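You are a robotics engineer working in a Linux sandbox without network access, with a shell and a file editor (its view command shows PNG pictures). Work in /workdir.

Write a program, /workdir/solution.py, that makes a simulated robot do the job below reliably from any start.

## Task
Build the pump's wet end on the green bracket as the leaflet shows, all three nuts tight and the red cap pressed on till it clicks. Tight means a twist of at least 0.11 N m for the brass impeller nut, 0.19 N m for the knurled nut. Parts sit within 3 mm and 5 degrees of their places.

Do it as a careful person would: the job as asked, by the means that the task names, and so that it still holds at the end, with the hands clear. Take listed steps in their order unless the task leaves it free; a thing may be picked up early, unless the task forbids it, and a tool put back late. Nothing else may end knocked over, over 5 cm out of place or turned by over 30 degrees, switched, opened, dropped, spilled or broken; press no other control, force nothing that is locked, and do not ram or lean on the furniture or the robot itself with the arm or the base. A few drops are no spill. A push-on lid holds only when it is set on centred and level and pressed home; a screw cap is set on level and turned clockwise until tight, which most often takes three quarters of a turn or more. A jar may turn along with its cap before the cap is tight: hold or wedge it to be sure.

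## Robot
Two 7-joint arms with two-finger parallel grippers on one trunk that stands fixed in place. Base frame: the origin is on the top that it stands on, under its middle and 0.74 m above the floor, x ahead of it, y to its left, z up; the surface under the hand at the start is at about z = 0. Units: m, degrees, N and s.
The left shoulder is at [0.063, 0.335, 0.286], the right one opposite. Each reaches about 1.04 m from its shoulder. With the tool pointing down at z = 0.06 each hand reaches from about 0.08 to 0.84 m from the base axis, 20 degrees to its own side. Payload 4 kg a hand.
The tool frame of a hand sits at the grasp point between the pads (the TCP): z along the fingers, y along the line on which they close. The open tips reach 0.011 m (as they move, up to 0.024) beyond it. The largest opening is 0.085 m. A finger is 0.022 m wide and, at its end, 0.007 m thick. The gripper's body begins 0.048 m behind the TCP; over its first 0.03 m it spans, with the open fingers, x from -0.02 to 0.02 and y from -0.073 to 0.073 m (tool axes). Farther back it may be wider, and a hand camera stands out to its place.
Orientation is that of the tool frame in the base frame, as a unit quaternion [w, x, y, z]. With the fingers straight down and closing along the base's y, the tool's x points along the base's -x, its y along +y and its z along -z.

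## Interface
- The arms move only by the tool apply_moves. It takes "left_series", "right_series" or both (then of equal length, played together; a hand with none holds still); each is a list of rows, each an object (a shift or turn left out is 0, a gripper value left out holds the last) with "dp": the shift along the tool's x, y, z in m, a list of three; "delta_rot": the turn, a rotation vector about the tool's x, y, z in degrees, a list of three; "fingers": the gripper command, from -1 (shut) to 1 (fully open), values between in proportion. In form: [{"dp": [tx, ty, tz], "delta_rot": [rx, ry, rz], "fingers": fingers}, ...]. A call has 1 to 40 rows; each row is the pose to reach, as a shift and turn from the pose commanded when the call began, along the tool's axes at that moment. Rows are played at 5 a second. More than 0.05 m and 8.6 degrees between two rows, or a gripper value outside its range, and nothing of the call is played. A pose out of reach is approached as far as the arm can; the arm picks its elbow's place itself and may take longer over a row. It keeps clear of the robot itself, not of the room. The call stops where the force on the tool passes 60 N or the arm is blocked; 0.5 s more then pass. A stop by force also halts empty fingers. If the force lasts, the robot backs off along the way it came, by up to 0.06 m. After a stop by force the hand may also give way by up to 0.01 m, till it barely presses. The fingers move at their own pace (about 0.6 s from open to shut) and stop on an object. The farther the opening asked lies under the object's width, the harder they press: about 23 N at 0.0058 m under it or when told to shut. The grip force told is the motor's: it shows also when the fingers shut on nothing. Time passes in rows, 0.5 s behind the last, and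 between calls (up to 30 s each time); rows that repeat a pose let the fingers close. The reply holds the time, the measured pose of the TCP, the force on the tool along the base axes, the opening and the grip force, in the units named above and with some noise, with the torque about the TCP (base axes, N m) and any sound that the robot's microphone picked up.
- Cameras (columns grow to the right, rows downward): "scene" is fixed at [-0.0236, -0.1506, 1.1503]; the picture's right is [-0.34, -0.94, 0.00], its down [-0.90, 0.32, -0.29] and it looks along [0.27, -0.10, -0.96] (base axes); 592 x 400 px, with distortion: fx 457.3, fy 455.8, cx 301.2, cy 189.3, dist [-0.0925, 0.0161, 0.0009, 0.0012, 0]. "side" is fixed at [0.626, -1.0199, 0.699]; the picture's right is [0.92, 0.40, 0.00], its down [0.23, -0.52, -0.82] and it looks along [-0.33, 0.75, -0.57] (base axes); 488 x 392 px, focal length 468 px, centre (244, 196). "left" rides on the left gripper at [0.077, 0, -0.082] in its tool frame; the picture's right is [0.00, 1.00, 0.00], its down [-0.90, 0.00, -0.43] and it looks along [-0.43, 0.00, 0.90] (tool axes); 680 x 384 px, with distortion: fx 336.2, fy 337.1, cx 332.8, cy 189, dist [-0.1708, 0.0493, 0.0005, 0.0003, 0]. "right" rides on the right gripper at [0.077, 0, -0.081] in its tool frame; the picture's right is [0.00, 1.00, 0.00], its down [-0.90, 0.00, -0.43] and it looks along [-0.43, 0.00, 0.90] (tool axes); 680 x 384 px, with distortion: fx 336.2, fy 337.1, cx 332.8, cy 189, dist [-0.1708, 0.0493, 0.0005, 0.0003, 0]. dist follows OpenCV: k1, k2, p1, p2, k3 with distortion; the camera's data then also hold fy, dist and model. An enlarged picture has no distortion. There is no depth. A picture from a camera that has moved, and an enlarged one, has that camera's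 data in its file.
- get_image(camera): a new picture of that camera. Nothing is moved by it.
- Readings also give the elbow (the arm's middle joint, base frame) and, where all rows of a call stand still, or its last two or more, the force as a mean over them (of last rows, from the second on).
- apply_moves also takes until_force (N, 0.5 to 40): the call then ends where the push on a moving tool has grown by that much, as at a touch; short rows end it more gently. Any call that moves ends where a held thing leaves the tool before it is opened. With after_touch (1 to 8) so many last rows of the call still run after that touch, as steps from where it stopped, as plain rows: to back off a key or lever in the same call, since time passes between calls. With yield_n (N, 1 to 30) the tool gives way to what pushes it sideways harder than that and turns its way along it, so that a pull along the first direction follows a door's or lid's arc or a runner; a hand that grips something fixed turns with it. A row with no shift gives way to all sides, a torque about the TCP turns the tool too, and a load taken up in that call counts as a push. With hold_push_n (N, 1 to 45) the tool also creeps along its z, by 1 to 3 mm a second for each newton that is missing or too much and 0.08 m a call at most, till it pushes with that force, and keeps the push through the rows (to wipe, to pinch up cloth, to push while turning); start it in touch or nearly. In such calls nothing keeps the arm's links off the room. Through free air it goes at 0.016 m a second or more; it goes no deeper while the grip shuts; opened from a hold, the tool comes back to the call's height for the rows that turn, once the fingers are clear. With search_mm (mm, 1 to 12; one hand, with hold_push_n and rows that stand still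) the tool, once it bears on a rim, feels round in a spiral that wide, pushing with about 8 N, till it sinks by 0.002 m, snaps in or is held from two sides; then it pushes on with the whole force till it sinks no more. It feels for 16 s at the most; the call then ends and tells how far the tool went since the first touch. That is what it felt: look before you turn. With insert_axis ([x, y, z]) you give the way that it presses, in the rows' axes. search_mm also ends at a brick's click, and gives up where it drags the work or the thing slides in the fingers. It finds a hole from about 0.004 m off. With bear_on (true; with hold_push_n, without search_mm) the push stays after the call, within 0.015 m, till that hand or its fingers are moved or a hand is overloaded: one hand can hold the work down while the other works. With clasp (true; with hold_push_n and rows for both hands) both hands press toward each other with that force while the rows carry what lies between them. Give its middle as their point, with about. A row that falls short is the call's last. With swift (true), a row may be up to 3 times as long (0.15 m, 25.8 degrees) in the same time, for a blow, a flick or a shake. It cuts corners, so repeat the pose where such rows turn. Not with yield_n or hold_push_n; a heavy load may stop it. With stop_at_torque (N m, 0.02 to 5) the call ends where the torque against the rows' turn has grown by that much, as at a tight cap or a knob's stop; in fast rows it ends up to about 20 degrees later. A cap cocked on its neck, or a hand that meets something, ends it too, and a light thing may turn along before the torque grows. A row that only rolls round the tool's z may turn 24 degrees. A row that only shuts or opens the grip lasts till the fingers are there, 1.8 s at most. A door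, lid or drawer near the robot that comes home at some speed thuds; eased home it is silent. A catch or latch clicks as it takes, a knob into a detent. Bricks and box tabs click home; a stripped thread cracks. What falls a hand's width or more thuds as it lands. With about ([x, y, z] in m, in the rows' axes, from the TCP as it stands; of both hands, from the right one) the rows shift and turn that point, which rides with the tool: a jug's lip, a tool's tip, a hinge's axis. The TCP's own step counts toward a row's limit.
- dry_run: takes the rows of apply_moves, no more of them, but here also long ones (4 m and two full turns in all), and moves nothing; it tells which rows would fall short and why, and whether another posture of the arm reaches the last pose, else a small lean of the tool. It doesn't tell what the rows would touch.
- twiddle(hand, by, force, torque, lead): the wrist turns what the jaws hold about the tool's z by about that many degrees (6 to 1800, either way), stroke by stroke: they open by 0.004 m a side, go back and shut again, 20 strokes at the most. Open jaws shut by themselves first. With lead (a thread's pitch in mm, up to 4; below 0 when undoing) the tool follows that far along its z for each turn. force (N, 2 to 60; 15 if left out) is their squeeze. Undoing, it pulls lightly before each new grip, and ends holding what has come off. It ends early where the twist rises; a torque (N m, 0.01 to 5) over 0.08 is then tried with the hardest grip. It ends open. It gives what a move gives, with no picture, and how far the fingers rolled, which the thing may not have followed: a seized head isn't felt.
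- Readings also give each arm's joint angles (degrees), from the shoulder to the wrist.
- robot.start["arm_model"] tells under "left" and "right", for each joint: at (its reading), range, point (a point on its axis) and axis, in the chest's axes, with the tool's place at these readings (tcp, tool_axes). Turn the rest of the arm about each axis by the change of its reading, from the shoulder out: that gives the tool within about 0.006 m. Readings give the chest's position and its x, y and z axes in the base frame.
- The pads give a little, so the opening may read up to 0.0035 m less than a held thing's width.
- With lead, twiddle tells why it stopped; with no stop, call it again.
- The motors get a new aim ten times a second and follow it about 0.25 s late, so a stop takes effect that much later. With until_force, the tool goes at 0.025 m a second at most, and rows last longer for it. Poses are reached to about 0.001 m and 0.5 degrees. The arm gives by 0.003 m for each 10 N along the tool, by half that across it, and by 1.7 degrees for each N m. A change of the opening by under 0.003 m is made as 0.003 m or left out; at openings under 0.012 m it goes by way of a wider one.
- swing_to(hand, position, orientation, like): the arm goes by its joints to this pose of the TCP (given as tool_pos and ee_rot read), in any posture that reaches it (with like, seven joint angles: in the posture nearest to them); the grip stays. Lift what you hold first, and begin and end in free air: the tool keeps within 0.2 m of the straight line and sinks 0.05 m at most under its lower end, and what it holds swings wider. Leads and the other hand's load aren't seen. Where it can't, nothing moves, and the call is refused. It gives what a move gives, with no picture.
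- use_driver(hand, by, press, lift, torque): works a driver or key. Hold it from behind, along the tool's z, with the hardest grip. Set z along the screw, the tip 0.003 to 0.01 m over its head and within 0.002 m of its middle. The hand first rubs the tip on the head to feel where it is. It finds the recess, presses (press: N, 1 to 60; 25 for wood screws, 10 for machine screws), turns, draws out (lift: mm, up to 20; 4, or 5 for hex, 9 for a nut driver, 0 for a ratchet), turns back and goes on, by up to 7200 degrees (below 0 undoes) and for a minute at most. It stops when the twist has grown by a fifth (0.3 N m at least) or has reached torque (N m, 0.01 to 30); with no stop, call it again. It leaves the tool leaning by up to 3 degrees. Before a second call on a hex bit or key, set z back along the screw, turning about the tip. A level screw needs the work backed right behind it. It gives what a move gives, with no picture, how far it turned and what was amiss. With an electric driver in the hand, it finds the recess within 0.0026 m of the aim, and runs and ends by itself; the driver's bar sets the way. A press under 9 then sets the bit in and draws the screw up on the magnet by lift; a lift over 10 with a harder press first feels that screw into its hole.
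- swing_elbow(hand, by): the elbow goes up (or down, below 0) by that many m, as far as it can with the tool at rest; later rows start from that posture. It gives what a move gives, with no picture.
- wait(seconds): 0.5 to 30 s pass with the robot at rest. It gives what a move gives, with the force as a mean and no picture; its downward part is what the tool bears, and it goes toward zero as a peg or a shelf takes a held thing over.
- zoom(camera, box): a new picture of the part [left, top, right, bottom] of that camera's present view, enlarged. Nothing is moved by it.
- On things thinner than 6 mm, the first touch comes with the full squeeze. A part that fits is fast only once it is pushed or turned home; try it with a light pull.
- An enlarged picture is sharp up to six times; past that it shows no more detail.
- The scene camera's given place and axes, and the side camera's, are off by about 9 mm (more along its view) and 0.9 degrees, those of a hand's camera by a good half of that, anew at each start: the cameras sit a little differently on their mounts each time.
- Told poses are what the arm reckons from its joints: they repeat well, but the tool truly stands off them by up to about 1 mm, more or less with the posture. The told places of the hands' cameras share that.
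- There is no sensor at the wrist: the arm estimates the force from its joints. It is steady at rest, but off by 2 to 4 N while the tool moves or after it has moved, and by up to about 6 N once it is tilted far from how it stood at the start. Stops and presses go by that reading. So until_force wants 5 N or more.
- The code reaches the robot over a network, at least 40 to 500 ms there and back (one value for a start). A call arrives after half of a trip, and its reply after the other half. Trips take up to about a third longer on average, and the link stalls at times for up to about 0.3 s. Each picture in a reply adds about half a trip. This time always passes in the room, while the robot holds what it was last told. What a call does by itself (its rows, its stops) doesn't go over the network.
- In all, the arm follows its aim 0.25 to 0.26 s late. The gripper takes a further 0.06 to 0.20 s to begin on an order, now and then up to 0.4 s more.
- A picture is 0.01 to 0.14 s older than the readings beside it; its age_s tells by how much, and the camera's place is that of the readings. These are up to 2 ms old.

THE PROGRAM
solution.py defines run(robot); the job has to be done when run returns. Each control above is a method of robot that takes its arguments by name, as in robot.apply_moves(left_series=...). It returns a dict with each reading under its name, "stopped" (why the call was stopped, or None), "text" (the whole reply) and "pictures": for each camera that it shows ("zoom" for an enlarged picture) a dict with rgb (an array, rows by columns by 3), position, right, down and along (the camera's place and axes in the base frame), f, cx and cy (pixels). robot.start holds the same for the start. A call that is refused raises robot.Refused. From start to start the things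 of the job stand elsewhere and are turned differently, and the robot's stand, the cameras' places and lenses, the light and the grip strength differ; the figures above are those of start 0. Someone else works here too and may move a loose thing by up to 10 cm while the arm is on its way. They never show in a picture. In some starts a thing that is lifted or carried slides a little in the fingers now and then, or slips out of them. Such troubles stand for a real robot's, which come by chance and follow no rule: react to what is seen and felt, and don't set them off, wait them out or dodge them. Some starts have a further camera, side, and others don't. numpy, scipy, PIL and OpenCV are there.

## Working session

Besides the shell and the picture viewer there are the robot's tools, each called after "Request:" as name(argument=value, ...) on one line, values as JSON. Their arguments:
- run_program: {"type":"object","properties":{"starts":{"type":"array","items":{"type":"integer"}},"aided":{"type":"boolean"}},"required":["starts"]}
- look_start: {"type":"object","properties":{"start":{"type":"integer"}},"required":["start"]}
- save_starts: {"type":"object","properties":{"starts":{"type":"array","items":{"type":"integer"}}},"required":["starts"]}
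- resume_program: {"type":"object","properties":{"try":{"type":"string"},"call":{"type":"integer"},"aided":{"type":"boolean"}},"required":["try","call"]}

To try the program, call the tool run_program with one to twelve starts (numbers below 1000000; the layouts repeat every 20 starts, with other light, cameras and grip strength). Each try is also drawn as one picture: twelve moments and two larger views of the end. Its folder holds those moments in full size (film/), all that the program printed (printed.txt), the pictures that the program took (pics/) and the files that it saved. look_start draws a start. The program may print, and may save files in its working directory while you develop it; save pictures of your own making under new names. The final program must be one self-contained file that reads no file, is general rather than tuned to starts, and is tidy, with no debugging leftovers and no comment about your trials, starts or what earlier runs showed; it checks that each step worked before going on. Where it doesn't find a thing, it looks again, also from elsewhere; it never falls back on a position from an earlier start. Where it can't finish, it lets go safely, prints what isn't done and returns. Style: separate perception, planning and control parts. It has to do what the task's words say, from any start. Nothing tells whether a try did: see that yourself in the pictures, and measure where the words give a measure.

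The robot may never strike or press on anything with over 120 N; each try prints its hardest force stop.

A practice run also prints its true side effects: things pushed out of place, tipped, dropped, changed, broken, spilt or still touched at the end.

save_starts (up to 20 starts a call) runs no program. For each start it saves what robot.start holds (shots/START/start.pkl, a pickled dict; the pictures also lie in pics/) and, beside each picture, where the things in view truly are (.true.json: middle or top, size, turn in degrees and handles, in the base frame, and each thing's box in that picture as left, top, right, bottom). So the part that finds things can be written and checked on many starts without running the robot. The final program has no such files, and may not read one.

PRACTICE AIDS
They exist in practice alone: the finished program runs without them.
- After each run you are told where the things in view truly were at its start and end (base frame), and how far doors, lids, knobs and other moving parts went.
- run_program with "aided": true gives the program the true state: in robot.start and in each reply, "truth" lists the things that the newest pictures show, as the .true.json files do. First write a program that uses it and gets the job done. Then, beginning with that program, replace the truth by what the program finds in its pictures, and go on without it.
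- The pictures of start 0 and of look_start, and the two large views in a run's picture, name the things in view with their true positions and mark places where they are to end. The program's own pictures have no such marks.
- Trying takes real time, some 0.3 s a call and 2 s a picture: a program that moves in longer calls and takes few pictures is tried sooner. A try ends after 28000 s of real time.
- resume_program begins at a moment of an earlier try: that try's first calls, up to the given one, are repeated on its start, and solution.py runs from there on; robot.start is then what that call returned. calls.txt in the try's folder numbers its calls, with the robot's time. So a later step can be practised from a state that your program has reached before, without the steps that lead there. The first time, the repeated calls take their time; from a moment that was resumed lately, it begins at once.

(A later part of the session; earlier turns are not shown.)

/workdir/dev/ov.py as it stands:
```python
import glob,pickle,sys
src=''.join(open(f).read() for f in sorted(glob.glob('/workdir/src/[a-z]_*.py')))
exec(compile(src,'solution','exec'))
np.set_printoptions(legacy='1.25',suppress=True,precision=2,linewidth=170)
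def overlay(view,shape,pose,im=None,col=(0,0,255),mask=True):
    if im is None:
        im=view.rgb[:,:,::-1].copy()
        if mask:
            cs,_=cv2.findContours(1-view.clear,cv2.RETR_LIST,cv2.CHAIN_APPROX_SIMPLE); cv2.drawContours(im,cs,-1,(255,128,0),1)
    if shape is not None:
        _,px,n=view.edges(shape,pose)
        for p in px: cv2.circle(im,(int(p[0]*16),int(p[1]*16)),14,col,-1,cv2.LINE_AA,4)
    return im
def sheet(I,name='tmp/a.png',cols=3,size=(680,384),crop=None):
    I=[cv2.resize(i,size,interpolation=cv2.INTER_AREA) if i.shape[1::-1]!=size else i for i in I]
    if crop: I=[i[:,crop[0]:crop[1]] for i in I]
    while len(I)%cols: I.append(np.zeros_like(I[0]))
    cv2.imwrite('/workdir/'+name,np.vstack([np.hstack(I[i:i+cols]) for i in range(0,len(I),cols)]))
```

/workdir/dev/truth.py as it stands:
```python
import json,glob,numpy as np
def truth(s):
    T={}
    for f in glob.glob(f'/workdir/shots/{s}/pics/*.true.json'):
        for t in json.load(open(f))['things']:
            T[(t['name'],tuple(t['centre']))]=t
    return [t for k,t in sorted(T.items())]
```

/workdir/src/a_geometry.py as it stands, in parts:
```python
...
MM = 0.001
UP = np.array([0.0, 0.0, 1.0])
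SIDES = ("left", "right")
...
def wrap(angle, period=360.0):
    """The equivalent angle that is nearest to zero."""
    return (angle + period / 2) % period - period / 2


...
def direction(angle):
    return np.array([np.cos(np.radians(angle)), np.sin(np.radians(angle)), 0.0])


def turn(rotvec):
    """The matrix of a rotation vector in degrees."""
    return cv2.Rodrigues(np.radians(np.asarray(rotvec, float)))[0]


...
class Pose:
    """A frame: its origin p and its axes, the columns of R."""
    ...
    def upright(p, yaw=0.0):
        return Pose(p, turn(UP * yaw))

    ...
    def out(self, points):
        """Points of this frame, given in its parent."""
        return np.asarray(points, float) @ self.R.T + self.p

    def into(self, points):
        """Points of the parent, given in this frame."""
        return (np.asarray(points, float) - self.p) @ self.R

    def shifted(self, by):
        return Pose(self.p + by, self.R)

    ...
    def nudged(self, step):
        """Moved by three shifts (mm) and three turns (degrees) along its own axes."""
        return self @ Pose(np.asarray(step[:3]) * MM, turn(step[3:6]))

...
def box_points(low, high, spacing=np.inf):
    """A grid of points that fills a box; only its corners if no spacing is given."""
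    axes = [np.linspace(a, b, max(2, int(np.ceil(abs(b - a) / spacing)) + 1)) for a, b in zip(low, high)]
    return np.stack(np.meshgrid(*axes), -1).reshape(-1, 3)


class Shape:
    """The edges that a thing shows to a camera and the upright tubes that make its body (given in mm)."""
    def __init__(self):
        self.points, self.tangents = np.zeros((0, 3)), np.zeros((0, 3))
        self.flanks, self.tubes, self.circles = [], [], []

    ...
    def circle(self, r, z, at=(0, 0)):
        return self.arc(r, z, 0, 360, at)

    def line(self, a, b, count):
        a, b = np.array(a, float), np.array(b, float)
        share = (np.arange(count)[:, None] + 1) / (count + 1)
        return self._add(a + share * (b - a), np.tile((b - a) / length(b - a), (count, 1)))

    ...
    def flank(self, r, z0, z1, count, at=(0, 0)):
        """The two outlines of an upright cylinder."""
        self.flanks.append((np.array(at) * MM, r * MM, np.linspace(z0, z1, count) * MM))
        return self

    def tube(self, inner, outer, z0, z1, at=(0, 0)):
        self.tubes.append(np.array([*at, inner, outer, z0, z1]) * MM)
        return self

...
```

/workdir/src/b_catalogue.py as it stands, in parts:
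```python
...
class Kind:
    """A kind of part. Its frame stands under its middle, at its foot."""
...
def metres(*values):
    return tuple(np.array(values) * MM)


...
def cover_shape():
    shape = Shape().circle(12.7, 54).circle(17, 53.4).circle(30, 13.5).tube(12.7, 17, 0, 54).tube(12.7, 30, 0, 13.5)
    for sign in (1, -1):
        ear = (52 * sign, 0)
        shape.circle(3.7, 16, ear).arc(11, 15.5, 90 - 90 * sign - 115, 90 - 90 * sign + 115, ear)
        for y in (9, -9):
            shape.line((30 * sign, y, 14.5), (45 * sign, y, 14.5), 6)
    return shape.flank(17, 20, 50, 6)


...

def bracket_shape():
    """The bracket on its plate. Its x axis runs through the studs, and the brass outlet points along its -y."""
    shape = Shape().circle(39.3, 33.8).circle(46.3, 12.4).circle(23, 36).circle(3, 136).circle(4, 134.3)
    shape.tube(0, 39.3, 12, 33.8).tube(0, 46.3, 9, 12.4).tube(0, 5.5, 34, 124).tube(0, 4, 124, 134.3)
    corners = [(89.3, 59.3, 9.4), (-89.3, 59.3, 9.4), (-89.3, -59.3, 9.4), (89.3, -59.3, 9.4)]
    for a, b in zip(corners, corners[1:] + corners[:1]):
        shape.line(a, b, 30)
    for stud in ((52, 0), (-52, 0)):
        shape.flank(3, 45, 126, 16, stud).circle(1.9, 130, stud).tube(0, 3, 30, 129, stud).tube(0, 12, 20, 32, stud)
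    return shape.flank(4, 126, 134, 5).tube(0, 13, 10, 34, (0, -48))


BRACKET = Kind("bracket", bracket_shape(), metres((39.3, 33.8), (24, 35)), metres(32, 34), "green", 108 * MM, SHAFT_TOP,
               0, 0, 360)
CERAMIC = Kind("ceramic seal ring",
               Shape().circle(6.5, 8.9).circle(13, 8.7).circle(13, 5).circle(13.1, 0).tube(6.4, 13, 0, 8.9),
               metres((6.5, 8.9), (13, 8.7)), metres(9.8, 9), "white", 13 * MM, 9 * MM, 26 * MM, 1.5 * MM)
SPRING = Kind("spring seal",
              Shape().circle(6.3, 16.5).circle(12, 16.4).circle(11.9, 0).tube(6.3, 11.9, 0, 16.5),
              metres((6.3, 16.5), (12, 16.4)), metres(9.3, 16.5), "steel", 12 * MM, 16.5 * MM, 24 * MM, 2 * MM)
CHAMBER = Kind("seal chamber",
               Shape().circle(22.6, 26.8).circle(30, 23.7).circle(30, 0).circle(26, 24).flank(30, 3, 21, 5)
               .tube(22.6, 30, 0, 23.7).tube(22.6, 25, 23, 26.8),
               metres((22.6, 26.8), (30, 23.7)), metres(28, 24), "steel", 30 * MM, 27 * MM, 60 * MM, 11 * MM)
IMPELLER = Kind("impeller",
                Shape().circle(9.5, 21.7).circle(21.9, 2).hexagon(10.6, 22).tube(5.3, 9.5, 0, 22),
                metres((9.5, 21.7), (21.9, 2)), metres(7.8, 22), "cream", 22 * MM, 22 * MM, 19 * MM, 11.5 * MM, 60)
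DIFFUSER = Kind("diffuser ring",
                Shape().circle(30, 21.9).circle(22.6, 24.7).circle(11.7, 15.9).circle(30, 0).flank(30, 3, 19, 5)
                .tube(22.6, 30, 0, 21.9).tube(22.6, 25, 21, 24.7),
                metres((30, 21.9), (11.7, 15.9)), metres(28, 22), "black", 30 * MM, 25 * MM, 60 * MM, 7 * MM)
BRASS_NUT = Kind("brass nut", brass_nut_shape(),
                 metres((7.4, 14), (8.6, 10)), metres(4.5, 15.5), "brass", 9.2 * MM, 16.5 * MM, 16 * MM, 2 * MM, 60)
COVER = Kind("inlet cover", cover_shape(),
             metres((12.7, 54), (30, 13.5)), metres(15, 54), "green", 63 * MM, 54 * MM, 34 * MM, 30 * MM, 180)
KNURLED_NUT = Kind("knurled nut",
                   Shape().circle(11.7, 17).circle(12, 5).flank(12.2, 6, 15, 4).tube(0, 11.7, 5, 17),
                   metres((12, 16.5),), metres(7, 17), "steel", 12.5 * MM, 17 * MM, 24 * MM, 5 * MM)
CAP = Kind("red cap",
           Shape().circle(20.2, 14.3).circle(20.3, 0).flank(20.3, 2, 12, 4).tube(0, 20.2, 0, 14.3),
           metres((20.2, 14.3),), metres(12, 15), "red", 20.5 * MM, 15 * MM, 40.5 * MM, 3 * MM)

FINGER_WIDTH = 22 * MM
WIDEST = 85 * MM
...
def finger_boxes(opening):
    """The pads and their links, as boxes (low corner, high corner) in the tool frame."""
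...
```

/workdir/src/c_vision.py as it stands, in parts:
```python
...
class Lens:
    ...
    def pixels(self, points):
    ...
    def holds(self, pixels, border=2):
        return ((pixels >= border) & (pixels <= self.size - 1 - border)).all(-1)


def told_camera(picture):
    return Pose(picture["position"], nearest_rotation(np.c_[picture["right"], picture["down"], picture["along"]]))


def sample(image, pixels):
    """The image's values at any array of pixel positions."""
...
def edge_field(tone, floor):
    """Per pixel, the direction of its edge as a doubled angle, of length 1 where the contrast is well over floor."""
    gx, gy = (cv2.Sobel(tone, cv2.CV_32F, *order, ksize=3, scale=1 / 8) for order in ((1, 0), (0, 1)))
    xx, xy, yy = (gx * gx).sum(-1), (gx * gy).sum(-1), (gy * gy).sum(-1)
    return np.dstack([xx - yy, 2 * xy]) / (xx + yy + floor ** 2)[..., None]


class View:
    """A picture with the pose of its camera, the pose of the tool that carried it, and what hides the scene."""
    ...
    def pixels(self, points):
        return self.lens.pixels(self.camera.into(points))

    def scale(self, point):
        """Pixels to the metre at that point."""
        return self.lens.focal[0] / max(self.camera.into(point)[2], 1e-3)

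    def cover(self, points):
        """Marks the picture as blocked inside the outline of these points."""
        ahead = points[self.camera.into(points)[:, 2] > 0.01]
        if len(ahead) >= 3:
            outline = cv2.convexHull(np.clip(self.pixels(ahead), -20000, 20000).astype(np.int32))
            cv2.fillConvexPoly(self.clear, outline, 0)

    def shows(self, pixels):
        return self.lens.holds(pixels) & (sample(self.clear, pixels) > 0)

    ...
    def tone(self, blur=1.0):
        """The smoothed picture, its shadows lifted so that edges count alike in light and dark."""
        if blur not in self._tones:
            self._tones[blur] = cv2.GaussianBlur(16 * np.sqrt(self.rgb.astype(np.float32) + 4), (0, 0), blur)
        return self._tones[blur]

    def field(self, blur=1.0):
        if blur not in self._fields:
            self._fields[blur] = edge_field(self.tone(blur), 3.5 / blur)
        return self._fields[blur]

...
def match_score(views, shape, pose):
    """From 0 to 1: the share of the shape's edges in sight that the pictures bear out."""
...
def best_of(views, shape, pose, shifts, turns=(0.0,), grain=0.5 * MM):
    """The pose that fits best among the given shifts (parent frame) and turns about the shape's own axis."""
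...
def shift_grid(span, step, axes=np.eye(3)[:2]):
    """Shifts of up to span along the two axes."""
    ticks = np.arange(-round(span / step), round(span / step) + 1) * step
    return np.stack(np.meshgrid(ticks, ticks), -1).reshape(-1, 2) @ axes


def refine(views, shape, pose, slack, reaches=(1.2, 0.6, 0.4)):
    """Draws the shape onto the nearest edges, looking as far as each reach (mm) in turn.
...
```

View /workdir/tmp/a.png

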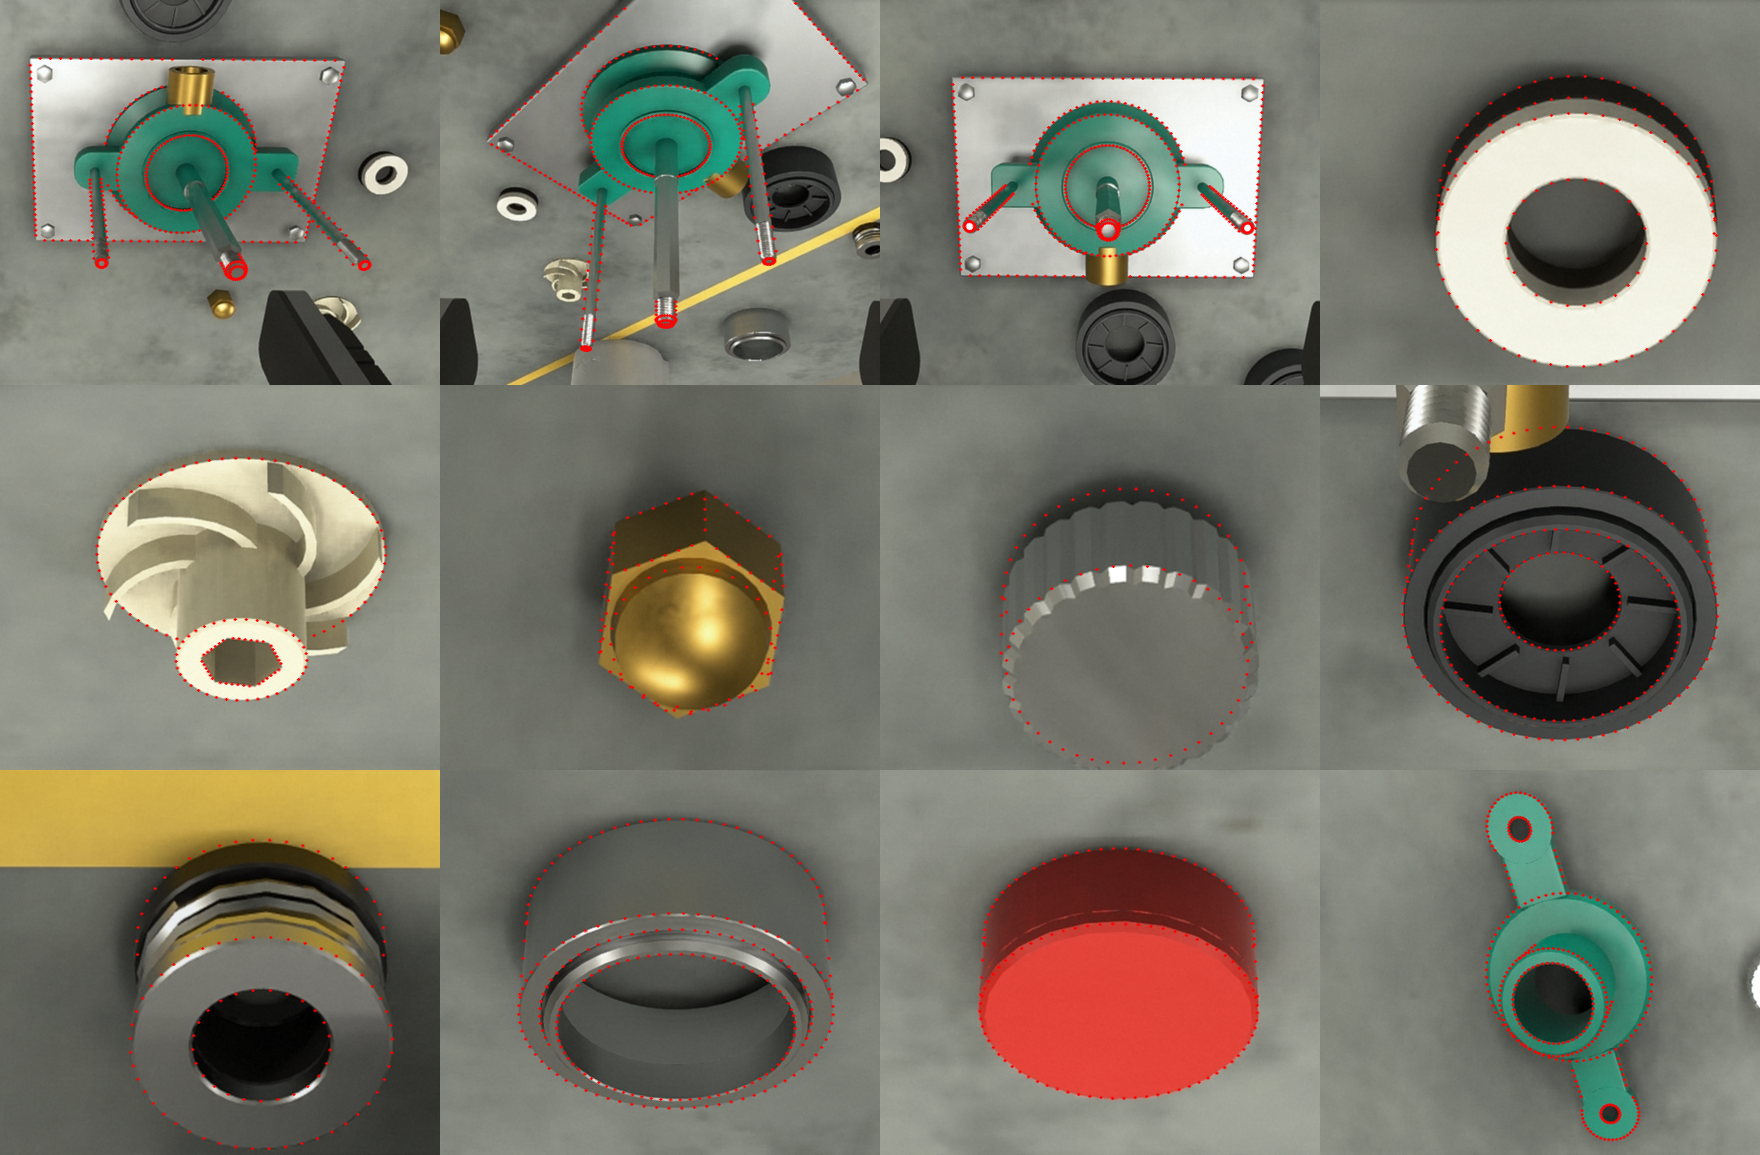

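```bash
cd /workdir && cat > dev/t2.py <<'EOF'
exec(open('/workdir/dev/ov.py').read())
L=pickle.load(open('runs/005_start14/log.pkl','rb'))
c=np.load('tmp/c14c.npy'); mount=Pose(c[:3],turn(np.degrees(c[3:6])))
def get(tag): return [View(x[3],told_camera(x[3])@mount) for x in L if x[0]==tag]
I=[]
for v in get('knurled'):
  for z in (0.0166,0.0046):
    a=np.radians(np.arange(0,360,0.25)); r=np.arange(0.009,0.015,0.00005)
    P=np.stack([0.32465+r[:,None]*np.cos(a),-0.09785+r[:,None]*np.sin(a),np.full((len(r),len(a)),z)],-1)
    im=sample(v.rgb,v.pixels(P))[:,:,::-1].copy(); im=np.clip((im.astype(float)-40)*1.6,0,255).astype('u1')
    for k in range(0,120,20): cv2.line(im,(0,k),(15,k),(0,0,255),1)
    for k in range(0,1440,120): cv2.line(im,(k,0),(k,8),(0,0,255),1)
    I.append(im)
cv2.imwrite('tmp/a.png',np.vstack(I))
EOF
python3 dev/t2.py
```

```text
(no output)
```

View /workdir/tmp/a.png

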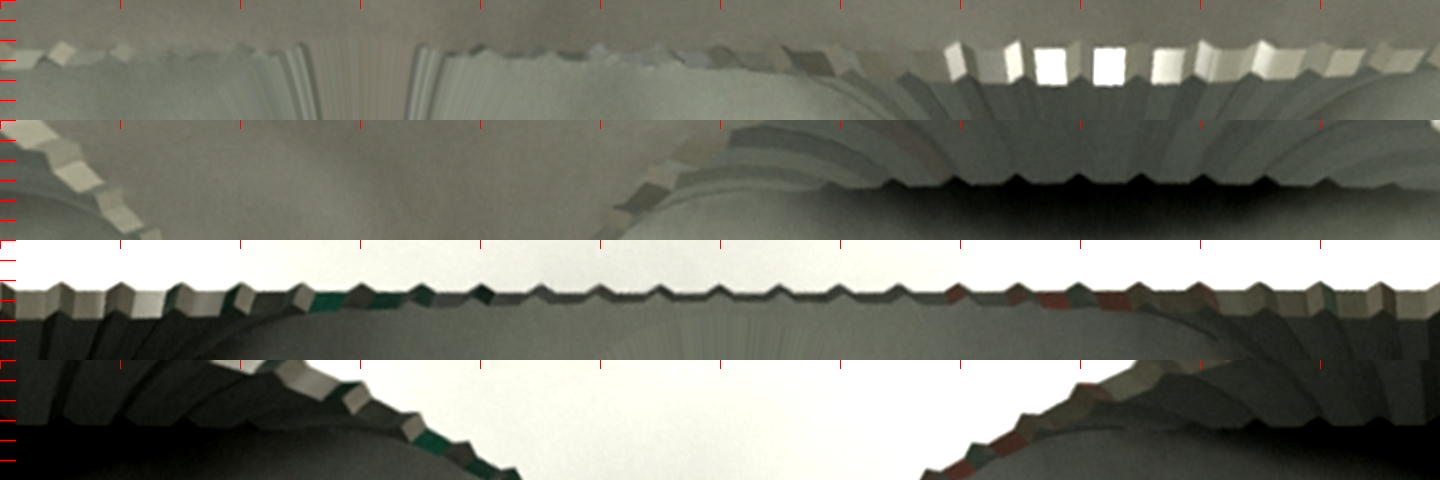

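```bash
cd /workdir && python3 - <<'EOF'
import re
p='src/b_catalogue.py'; s=open(p).read()
s=s.replace('''def bracket_shape():''','''def knurled_nut_shape():
    """The flat lands of its 24 teeth, on the top face, under the chamfer and at the lower end."""
    shape = Shape().tube(0, 11.6, 5, 17).tube(0, 12.3, 5, 16).tube(0, 7, 0, 5)
    for r, z in ((11.6, 17), (12.45, 16), (12.45, 5)):
        for tooth in range(0, 360, 15):
            shape.line(direction(tooth - 3.75) * r + UP * z, direction(tooth + 3.75) * r + UP * z, 2)
    return shape


def bracket_shape():''')
s=s.replace('''KNURLED_NUT = Kind("knurled nut",
                   Shape().circle(11.7, 17).circle(12, 5).flank(12.2, 6, 15, 4).tube(0, 11.7, 5, 17),
                   metres((12, 16.5),), metres(7, 17), "steel", 12.5 * MM, 17 * MM, 24 * MM, 5 * MM)''','''KNURLED_NUT = Kind("knurled nut", knurled_nut_shape(),
                   metres((11.8, 16.5), (12.2, 5)), metres(7, 17), "steel", 12.5 * MM, 17 * MM, 24.8 * MM, 6 * MM, 15)''')
s=s.replace('''        for y in (9, -9):
            shape.line((30 * sign, y, 14.5), (45 * sign, y, 14.5), 6)
''','''        shape.tube(3.7, 11, 6, 15.5, ear).tube(0, 9, 6, 14.5, (37 * sign, 0))
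        for y in (9, -9):
            shape.line((30 * sign, y, 14.5), (45 * sign, y, 14.5), 6)
''')
s=s.replace('''FINGER_WIDTH =''','''LOOSE_PARTS = {CERAMIC: 1, SPRING: 1, CHAMBER: 1, IMPELLER: 3, DIFFUSER: 2, BRASS_NUT: 1, COVER: 1, KNURLED_NUT: 2, CAP: 1}

# The leaflet's frame stands under its middle, with x along its foot and y toward its back.
LEAFLET_SIZE = np.array([0.42, 0.193, 0.265])
CARTON_HEIGHT = 0.13

FINGER_WIDTH =''')
open(p,'w').write(s)
p='src/a_geometry.py'; s=open(p).read()
s=s.replace("self.flanks, self.tubes, self.circles = [], [], []","self.flanks, self.tubes = [], []")
open(p,'w').write(s)
EOF
cat > src/d_finding.py <<'EOF'
# ======================================================================================
# Perception: finding the bracket, the parts and the furniture
# ======================================================================================

@dataclass(eq=False)
class Thing:
    kind: Kind
    pose: Pose
    score: float = 0.0


def has_colour(colours, name):
    """Which of the RGB values pass for the named colour, whatever the light."""
    r, g, b = np.moveaxis(np.asarray(colours, float) + 2, -1, 0)
    high, low = np.maximum(np.maximum(r, g), b), np.minimum(np.minimum(r, g), b)
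    return {"green": lambda: (g > 1.13 * r) & (g > 0.95 * b) & (b > r),
            "red": lambda: (r > 1.35 * g) & (r > 1.35 * b) & (g < 1.3 * b),
            "brass": lambda: (r > 1.35 * b) & (g > 1.2 * b) & (r > 0.98 * g),
            "brown": lambda: (r > 1.45 * b) & (g > 1.15 * b) & (r > 1.17 * g) & (r < 1.65 * g) & (r > 35),
            "cream": lambda: (low > 105) & (high < 1.6 * low),
            "white": lambda: (low > 125) & (high < 1.3 * low),
            "black": lambda: (high < 125) & (high < 1.4 * low),
            "steel": lambda: high < 1.35 * low}[name]()


def ring_points(radius, height, count=24):
    return np.array([direction(360 * i / count) * radius + UP * height for i in range(count)])


def colour_share(view, kind, pose):
    colours = view.colours(pose.out(ring_points(*kind.face)))
    return float(has_colour(colours, kind.colour).mean()) if len(colours) >= 6 else 0.0


class TopView:
    """A picture laid out on a level plane, in which level circles are round and can be searched for."""
    HEIGHT = 16 * MM

    def __init__(self, view, spread=1.15):
        self.view, self.eye = view, view.camera.p
        far = spread * self.eye[2]
        ground = np.r_[self.eye[:2], self.HEIGHT] + shift_grid(far, far / 40)
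        ground = ground[view.lens.holds(view.pixels(ground))]
        self.empty = len(ground) < 4
        if self.empty:
            return
        self.step = max(0.7 * MM, 0.9 / view.scale(ground.mean(0)))
        self.origin = ground[:, :2].min(0) - far / 40
        xs, ys = (np.arange(a, b, self.step) for a, b in zip(self.origin, ground[:, :2].max(0) + far / 40))
        pixels = view.pixels(np.stack(np.meshgrid(xs, ys, [self.HEIGHT]), -1)[:, :, 0])
        shown = cv2.erode(view.shows(pixels).astype(np.uint8), np.ones((3, 3), np.uint8))
        self.field = edge_field(sample(view.tone(0.8), pixels), 3.5) * shown[..., None]

    def ring_scores(self, radius, height):
        """For each cell, how well a circle over it, at that height, is borne out."""
        grow = (self.eye[2] - self.HEIGHT) / (self.eye[2] - height)
        cells = radius * grow / self.step
        y, x = np.mgrid[-int(cells) - 2:int(cells) + 3, -int(cells) - 2:int(cells) + 3]
        band, angle = np.clip(1.2 - np.abs(np.hypot(x, y) - cells), 0, 1), 2 * np.arctan2(y, x)
        scores = sum(cv2.filter2D(self.field[..., i], -1, band * wave / band.sum(), borderType=cv2.BORDER_CONSTANT)
                     for i, wave in enumerate((np.cos(angle), np.sin(angle))))
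        shift = (self.eye[:2] - self.origin) / self.step * (1 - grow)
        return cv2.warpAffine(scores, np.c_[np.eye(2) * grow, shift], scores.shape[::-1],
                              flags=cv2.INTER_LINEAR | cv2.WARP_INVERSE_MAP)

    def candidates(self, kind, least=0.3, most=5):
        """Where a part of this kind may stand, going by its circles and its colour."""
        if self.empty:
            return []
        scores = np.mean([self.ring_scores(*ring) for ring in kind.rings], axis=0)
        window = np.ones((int(kind.rings[0][0] / self.step) * 2 + 1,) * 2, np.uint8)
        rows, columns = np.nonzero((scores > least) & (scores >= cv2.dilate(scores, window)))
        things = [Thing(kind, Pose([*(self.origin + self.step * np.array([c, r])), 0]), float(scores[r, c]))
                  for r, c in zip(rows, columns)]
        things = sorted(things, key=lambda thing: -thing.score)[:40]
        return [thing for thing in things if colour_share(self.view, kind, thing.pose) > 0.5][:most]


def fit_standing(views, kind, near, span=3 * MM):
    """The part, standing upright within span of a pose, as the pictures show it."""
    grain = max(0.4 * MM, span / 12, 0.7 / views[0].scale(near.p))
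    pose = best_of(views, kind.shape, near, shift_grid(span, grain), grain=grain)
    if kind.period:
        turns = np.arange(0, kind.period, min(4.0, kind.period / 6))
        pose = best_of(views, kind.shape, pose, shift_grid(3 * grain, grain), turns, grain)
    pose = refine(views, kind.shape, pose, [2, 2, 0.7, 0, 0, 4 if kind.period else 0])
    return Thing(kind, pose, match_score(views, kind.shape, pose))


def fit_bracket(view, near):
    """The bracket near a place, or None. The brass outlet tells its front from its back."""
    grain = max(1.5 * MM, 1 / view.scale(near.p))
    pose = best_of([view], BRACKET.shape, near, shift_grid(2 * grain, grain), np.arange(0, 180, 2.0), 2 * grain)
    pose = refine([view], BRACKET.shape, pose, [5, 5, 10, 1, 1, 3], (4, 2, 1))
    pose = Pose.upright(pose.p * [1, 1, 0] + (view.camera.p - pose.p) * [1, 1, 0] * pose.p[2] / -view.camera.p[2], pose.yaw)
    outlet = box_points((-0.008, -0.056, 0.03), (0.008, -0.044, 0.03), 0.004)
    choices = [pose, pose.nudged([0, 0, 0, 0, 0, 180])]
    brass = [has_colour(view.colours(choice.out(outlet)), "brass").sum() / len(outlet) for choice in choices]
    if max(brass) < 0.25 + min(brass):
        return None
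    pose = choices[int(np.argmax(brass))]
    fitted = refine([view], BRACKET.shape, pose, [5, 5, 10, 1, 1, 3], (2, 1))
    return Thing(BRACKET, pose, match_score([view], BRACKET.shape, fitted))


def fit_leaflet(views, near, span, turns):
    """The leaflet near a pose, by its outline, which is brighter inside than outside; with a score from 0 to 1."""
    half, depth, top = LEAFLET_SIZE * [0.5, 0.5, 1]
    slope = np.array([0, 2 * depth, top]) / np.hypot(2 * depth, top)
    rim, inward = [], []
    for share in np.linspace(0.03, 0.97, 20):
        x, rise = half * (2 * share - 1), np.array([0, depth * (2 * share - 1), top * share])
        rim += [[x, -depth, 0], [x, depth, top], rise - [half, 0, 0], rise + [half, 0, 0]]
        inward += [slope, -slope, [1, 0, 0], [-1, 0, 0]]
    rim, inward = np.array(rim), np.array(inward) * 0.005
    step = max(0.003, span / 30)
    shifts, best, best_score = shift_grid(span, step, near.R.T[:2]), near, -1.0
    shifts = shifts[np.abs(shifts @ near.R[:, 1]) <= max(span / 2, 0.03)]
    greys = [view.tone().mean(-1) for view in views]
    for angle in turns:
        pose, total, count = near.nudged([0, 0, 0, 0, 0, angle]), 0.0, 0.0
        for view, grey in zip(views, greys):
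            inside, outside = (view.pixels(pose.out(rim + sign * inward) + shifts[:, None]) for sign in (1, -1))
            shown = view.shows(inside) & view.shows(outside)
            total = total + (np.tanh((sample(grey, inside) - sample(grey, outside)) / 30) * shown).sum(1)
            count = count + shown.sum(1)
        scores = total / np.maximum(count, len(rim) / 2)
        if scores.max() > best_score:
            best, best_score = pose.shifted(shifts[scores.argmax()]), float(scores.max())
    return best, best_score


def carton_cells(views, step=0.015):
    """Cells of the bench (x, y) that are brown in all pictures that show them."""
    cells = np.array([0.35, 0, 0.04]) + shift_grid(0.8, step)
    brown, other = np.zeros(len(cells), int), np.zeros(len(cells), int)
    for view in views:
        mask = has_colour(cv2.blur(view.rgb, (3, 3)), "brown").astype(np.uint8)
        mask = cv2.morphologyEx(mask, cv2.MORPH_OPEN, np.ones((9, 9), np.uint8))
        mask = cv2.morphologyEx(mask, cv2.MORPH_CLOSE, np.ones((15, 15), np.uint8))
        filled = np.zeros_like(mask)
        for outline in cv2.findContours(mask, cv2.RETR_EXTERNAL, cv2.CHAIN_APPROX_SIMPLE)[0]:
            if cv2.contourArea(outline) > 900:
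                cv2.fillConvexPoly(filled, cv2.convexHull(outline), 1)
        pixels = view.pixels(cells)
        shown, hit = view.shows(pixels), sample(filled, pixels) > 0
        brown += shown & hit
        other += shown & ~hit
    return cells[(brown > 0) & (brown >= other), :2]


def solve_mount(sightings, bracket):
    """How a hand's camera truly sits, and where that hand finds the bracket.

    Each sighting is the camera's told pose and the bracket's pose in the camera's frame.
    """
    marks = box_points((-0.05, -0.04, 0.02), (0.05, 0.04, 0.12))

    def unpack(x):
        return Pose().nudged(x[:6]), bracket.nudged([*x[6:9], 0, 0, x[9]])

    def misses(x):
        mount, place = unpack(x)
        gaps = [((told @ mount @ seen).out(marks) - place.out(marks)).ravel() / MM for told, seen in sightings]
        return np.concatenate(gaps + [x[:3] / 10, x[3:6] / 1.5, [place.p[2] / (0.5 * MM)]])

    answer = least_squares(misses, np.zeros(10))
    return *unpack(answer.x), float(np.sqrt(np.mean(answer.fun ** 2))) * MM


EOF
cat > dev/t3.py <<'EOF'
exec(open('/workdir/dev/ov.py').read())
from truth import truth
import time
for s in range(20):
    d=pickle.load(open(f'shots/{s}/start.pkl','rb')); t=time.time()
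    vs={c:View(p,told_camera(p)) for c,p in d['pictures'].items() if c!='side'}
    for h in SIDES:
        q=d[h+'_ee_rot']; T=Pose(d[h+'_tool_pos'],Rotation.from_quat([*q[1:],q[0]]).as_matrix())
        for lo,hi in finger_boxes(0.085): vs[h].cover(T.out(box_points(lo,hi)))
    B=[]
    for c,v in vs.items():
        for k in TopView(v).candidates(BRACKET,0.2,3):
            b=fit_bracket(v,k.pose)
            if b: B.append((b.score,c,b,k.score))
    B.sort(key=lambda x:-x[0])
    print(s,[(c,round(k,2),round(sc,2),b.pose.p[:2]*1e3,round(wrap(b.pose.yaw))) for sc,c,b,k in B])
    if not B: continue
    b=B[0][2]; L=[x for x in truth(s) if x['name']=='leaflet'][0]; Lp=Pose.upright([*L['centre'][:2],0],L['yaw'])
    p,sc=fit_leaflet(list(vs.values()),b.pose.nudged([0,300,0,0,0,0]),0.15,np.arange(-12,13,3))
    p,sc=fit_leaflet(list(vs.values()),p,0.02,np.arange(-3,4,1))
    print('     rel',b.pose.into(Lp.p)[:2]*1e3,round(wrap(Lp.yaw-b.pose.yaw)),'err',Lp.into(p.p)[:2]*1e3,round(wrap(p.yaw-Lp.yaw)),round(sc,2),round(time.time()-t,1))
EOF
python3 dev/t3.py
```

```text
0 [('right', 0.58, 0.63, array([ 362.72, -128.35]), -45), ('left', 0.44, 0.56, array([ 369.14, -126.26]), -45), ('scene', 0.4, 0.52, array([ 348.8 , -112.25]), -45)]
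     rel [ 11.81 303.12] -1 err [-16.81  -0.37] 0 0.34 1.9
1 [('scene', 0.51, 0.5, array([278.78, 180.24]), -91)]
     rel [ 80.35 290.32] -2 err [8.42 2.32] 0 0.34 1.9
2 [('scene', 0.53, 0.53, array([262.28,  54.12]), -90)]
     rel [ 85.08 311.45] 2 err [ 8.87 -1.27] 0 0.49 1.8
3 [('right', 0.59, 0.71, array([321.15, 101.57]), -90), ('scene', 0.44, 0.52, array([325.28,  89.46]), -90)]
     rel [-50.57 298.67] 0 err [8.59 6.3 ] -1 0.65 1.8
4 [('left', 0.58, 0.67, array([316.18, 204.44]), -90), ('scene', 0.44, 0.5, array([303.41, 187.1 ]), -90)]
     rel [-69.26 307.88] 1 err [-13.74   0.34] 0 0.4 2.2
5 []
6 [('right', 0.57, 0.69, array([ 375.19, -122.81]), -45), ('scene', 0.53, 0.52, array([ 355.67, -137.37]), -46)]
     rel [ -3.73 290.34] 0 err [  3.65 -15.36] -1 0.39 2.4
7 [('right', 0.52, 0.63, array([320.67,  95.85]), -90), ('scene', 0.5, 0.55, array([310.24,  78.05]), -90)]
     rel [-29.14 305.33] 1 err [ 6.13 -0.44] 0 0.49 2.0
8 [('right', 0.47, 0.59, array([314.91,  99.41]), -91), ('scene', 0.5, 0.55, array([311.34, 106.55]), -90)]
     rel [ 18.54 314.28] 1 err [ 1.39 -7.29] -1 0.48 1.8
9 [('right', 0.6, 0.55, array([371.  , 129.49]), -135), ('left', 0.54, 0.55, array([376.36, 127.1 ]), -135), ('scene', 0.48, 0.54, array([376.27, 114.42]), -135)]
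     rel [ 12.94 309.33] -1 err [-1.24 15.65] 0 0.6 1.9
10 [('left', 0.59, 0.7, array([395.08,  22.11]), 0), ('right', 0.56, 0.56, array([401.92,   9.87]), 0), ('scene', 0.53, 0.44, array([407.7 ,  40.85]), -1)]
     rel [ 35.53 284.94] -4 err [10.03 -3.27] 0 0.41 2.0
11 [('scene', 0.51, 0.55, array([231.04,  22.36]), -46)]
     rel [ 21.41 300.63] -1 err [ 0.6  -0.62] 1 0.5 2.0
12 [('scene', 0.44, 0.5, array([273.38,  35.8 ]), -90)]
     rel [  3.91 314.63] 0 err [-3.73  8.37] -2 0.35 2.5
13 [('scene', 0.46, 0.51, array([ 328.02, -227.3 ]), -91)]
     rel [-89.15 303.6 ] 1 err [-0.71  8.42] 0 0.31 1.9
14 [('left', 0.51, 0.68, array([276.96,  56.23]), -90), ('scene', 0.5, 0.53, array([263.35,  61.67]), -90)]
     rel [ -1.76 295.04] 1 err [-13.24   0.19] 1 0.34 2.0
15 [('left', 0.57, 0.68, array([ 437.78, -199.09]), -45), ('right', 0.56, 0.62, array([ 443.87, -188.94]), -45), ('scene', 0.53, 0.55, array([ 462.17, -204.26]), -46)]
     rel [ 20.22 310.67] -1 err [31.36 17.  ] -2 0.28 2.4
16 [('left', 0.5, 0.6, array([321.27, 102.61]), -90), ('right', 0.48, 0.55, array([315.38,  95.91]), -90), ('scene', 0.46, 0.5, array([335.05,  92.12]), -90)]
     rel [-33.92 307.67] -1 err [ 0.97 -2.66] 0 0.48 1.8
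17 [('right', 0.54, 0.69, array([296.19,  52.78]), -135), ('left', 0.58, 0.59, array([294.98,  55.24]), -135), ('scene', 0.52, 0.55, array([282.11,  70.05]), -135)]
     rel [-73.48 304.13] 0 err [5.45 5.9 ] -1 0.45 1.9
18 [('left', 0.49, 0.61, array([ 439.88, -198.59]), -45), ('scene', 0.53, 0.6, array([ 445.85, -217.  ]), -45), ('right', 0.49, 0.52, array([ 437.61, -201.93]), -45)]
     rel [  6.62 301.73] -1 err [28.41 -1.25] -1 0.34 2.1
19 [('left', 0.53, 0.58, array([403.78,  12.15]), 0), ('scene', 0.47, 0.57, array([375.72,  19.8 ]), 0), ('right', 0.56, 0.55, array([398.52,  21.7 ]), 0)]
     rel [ 37.87 315.14] 1 err [-22.19 -46.76] 0 0.35 2.3
```

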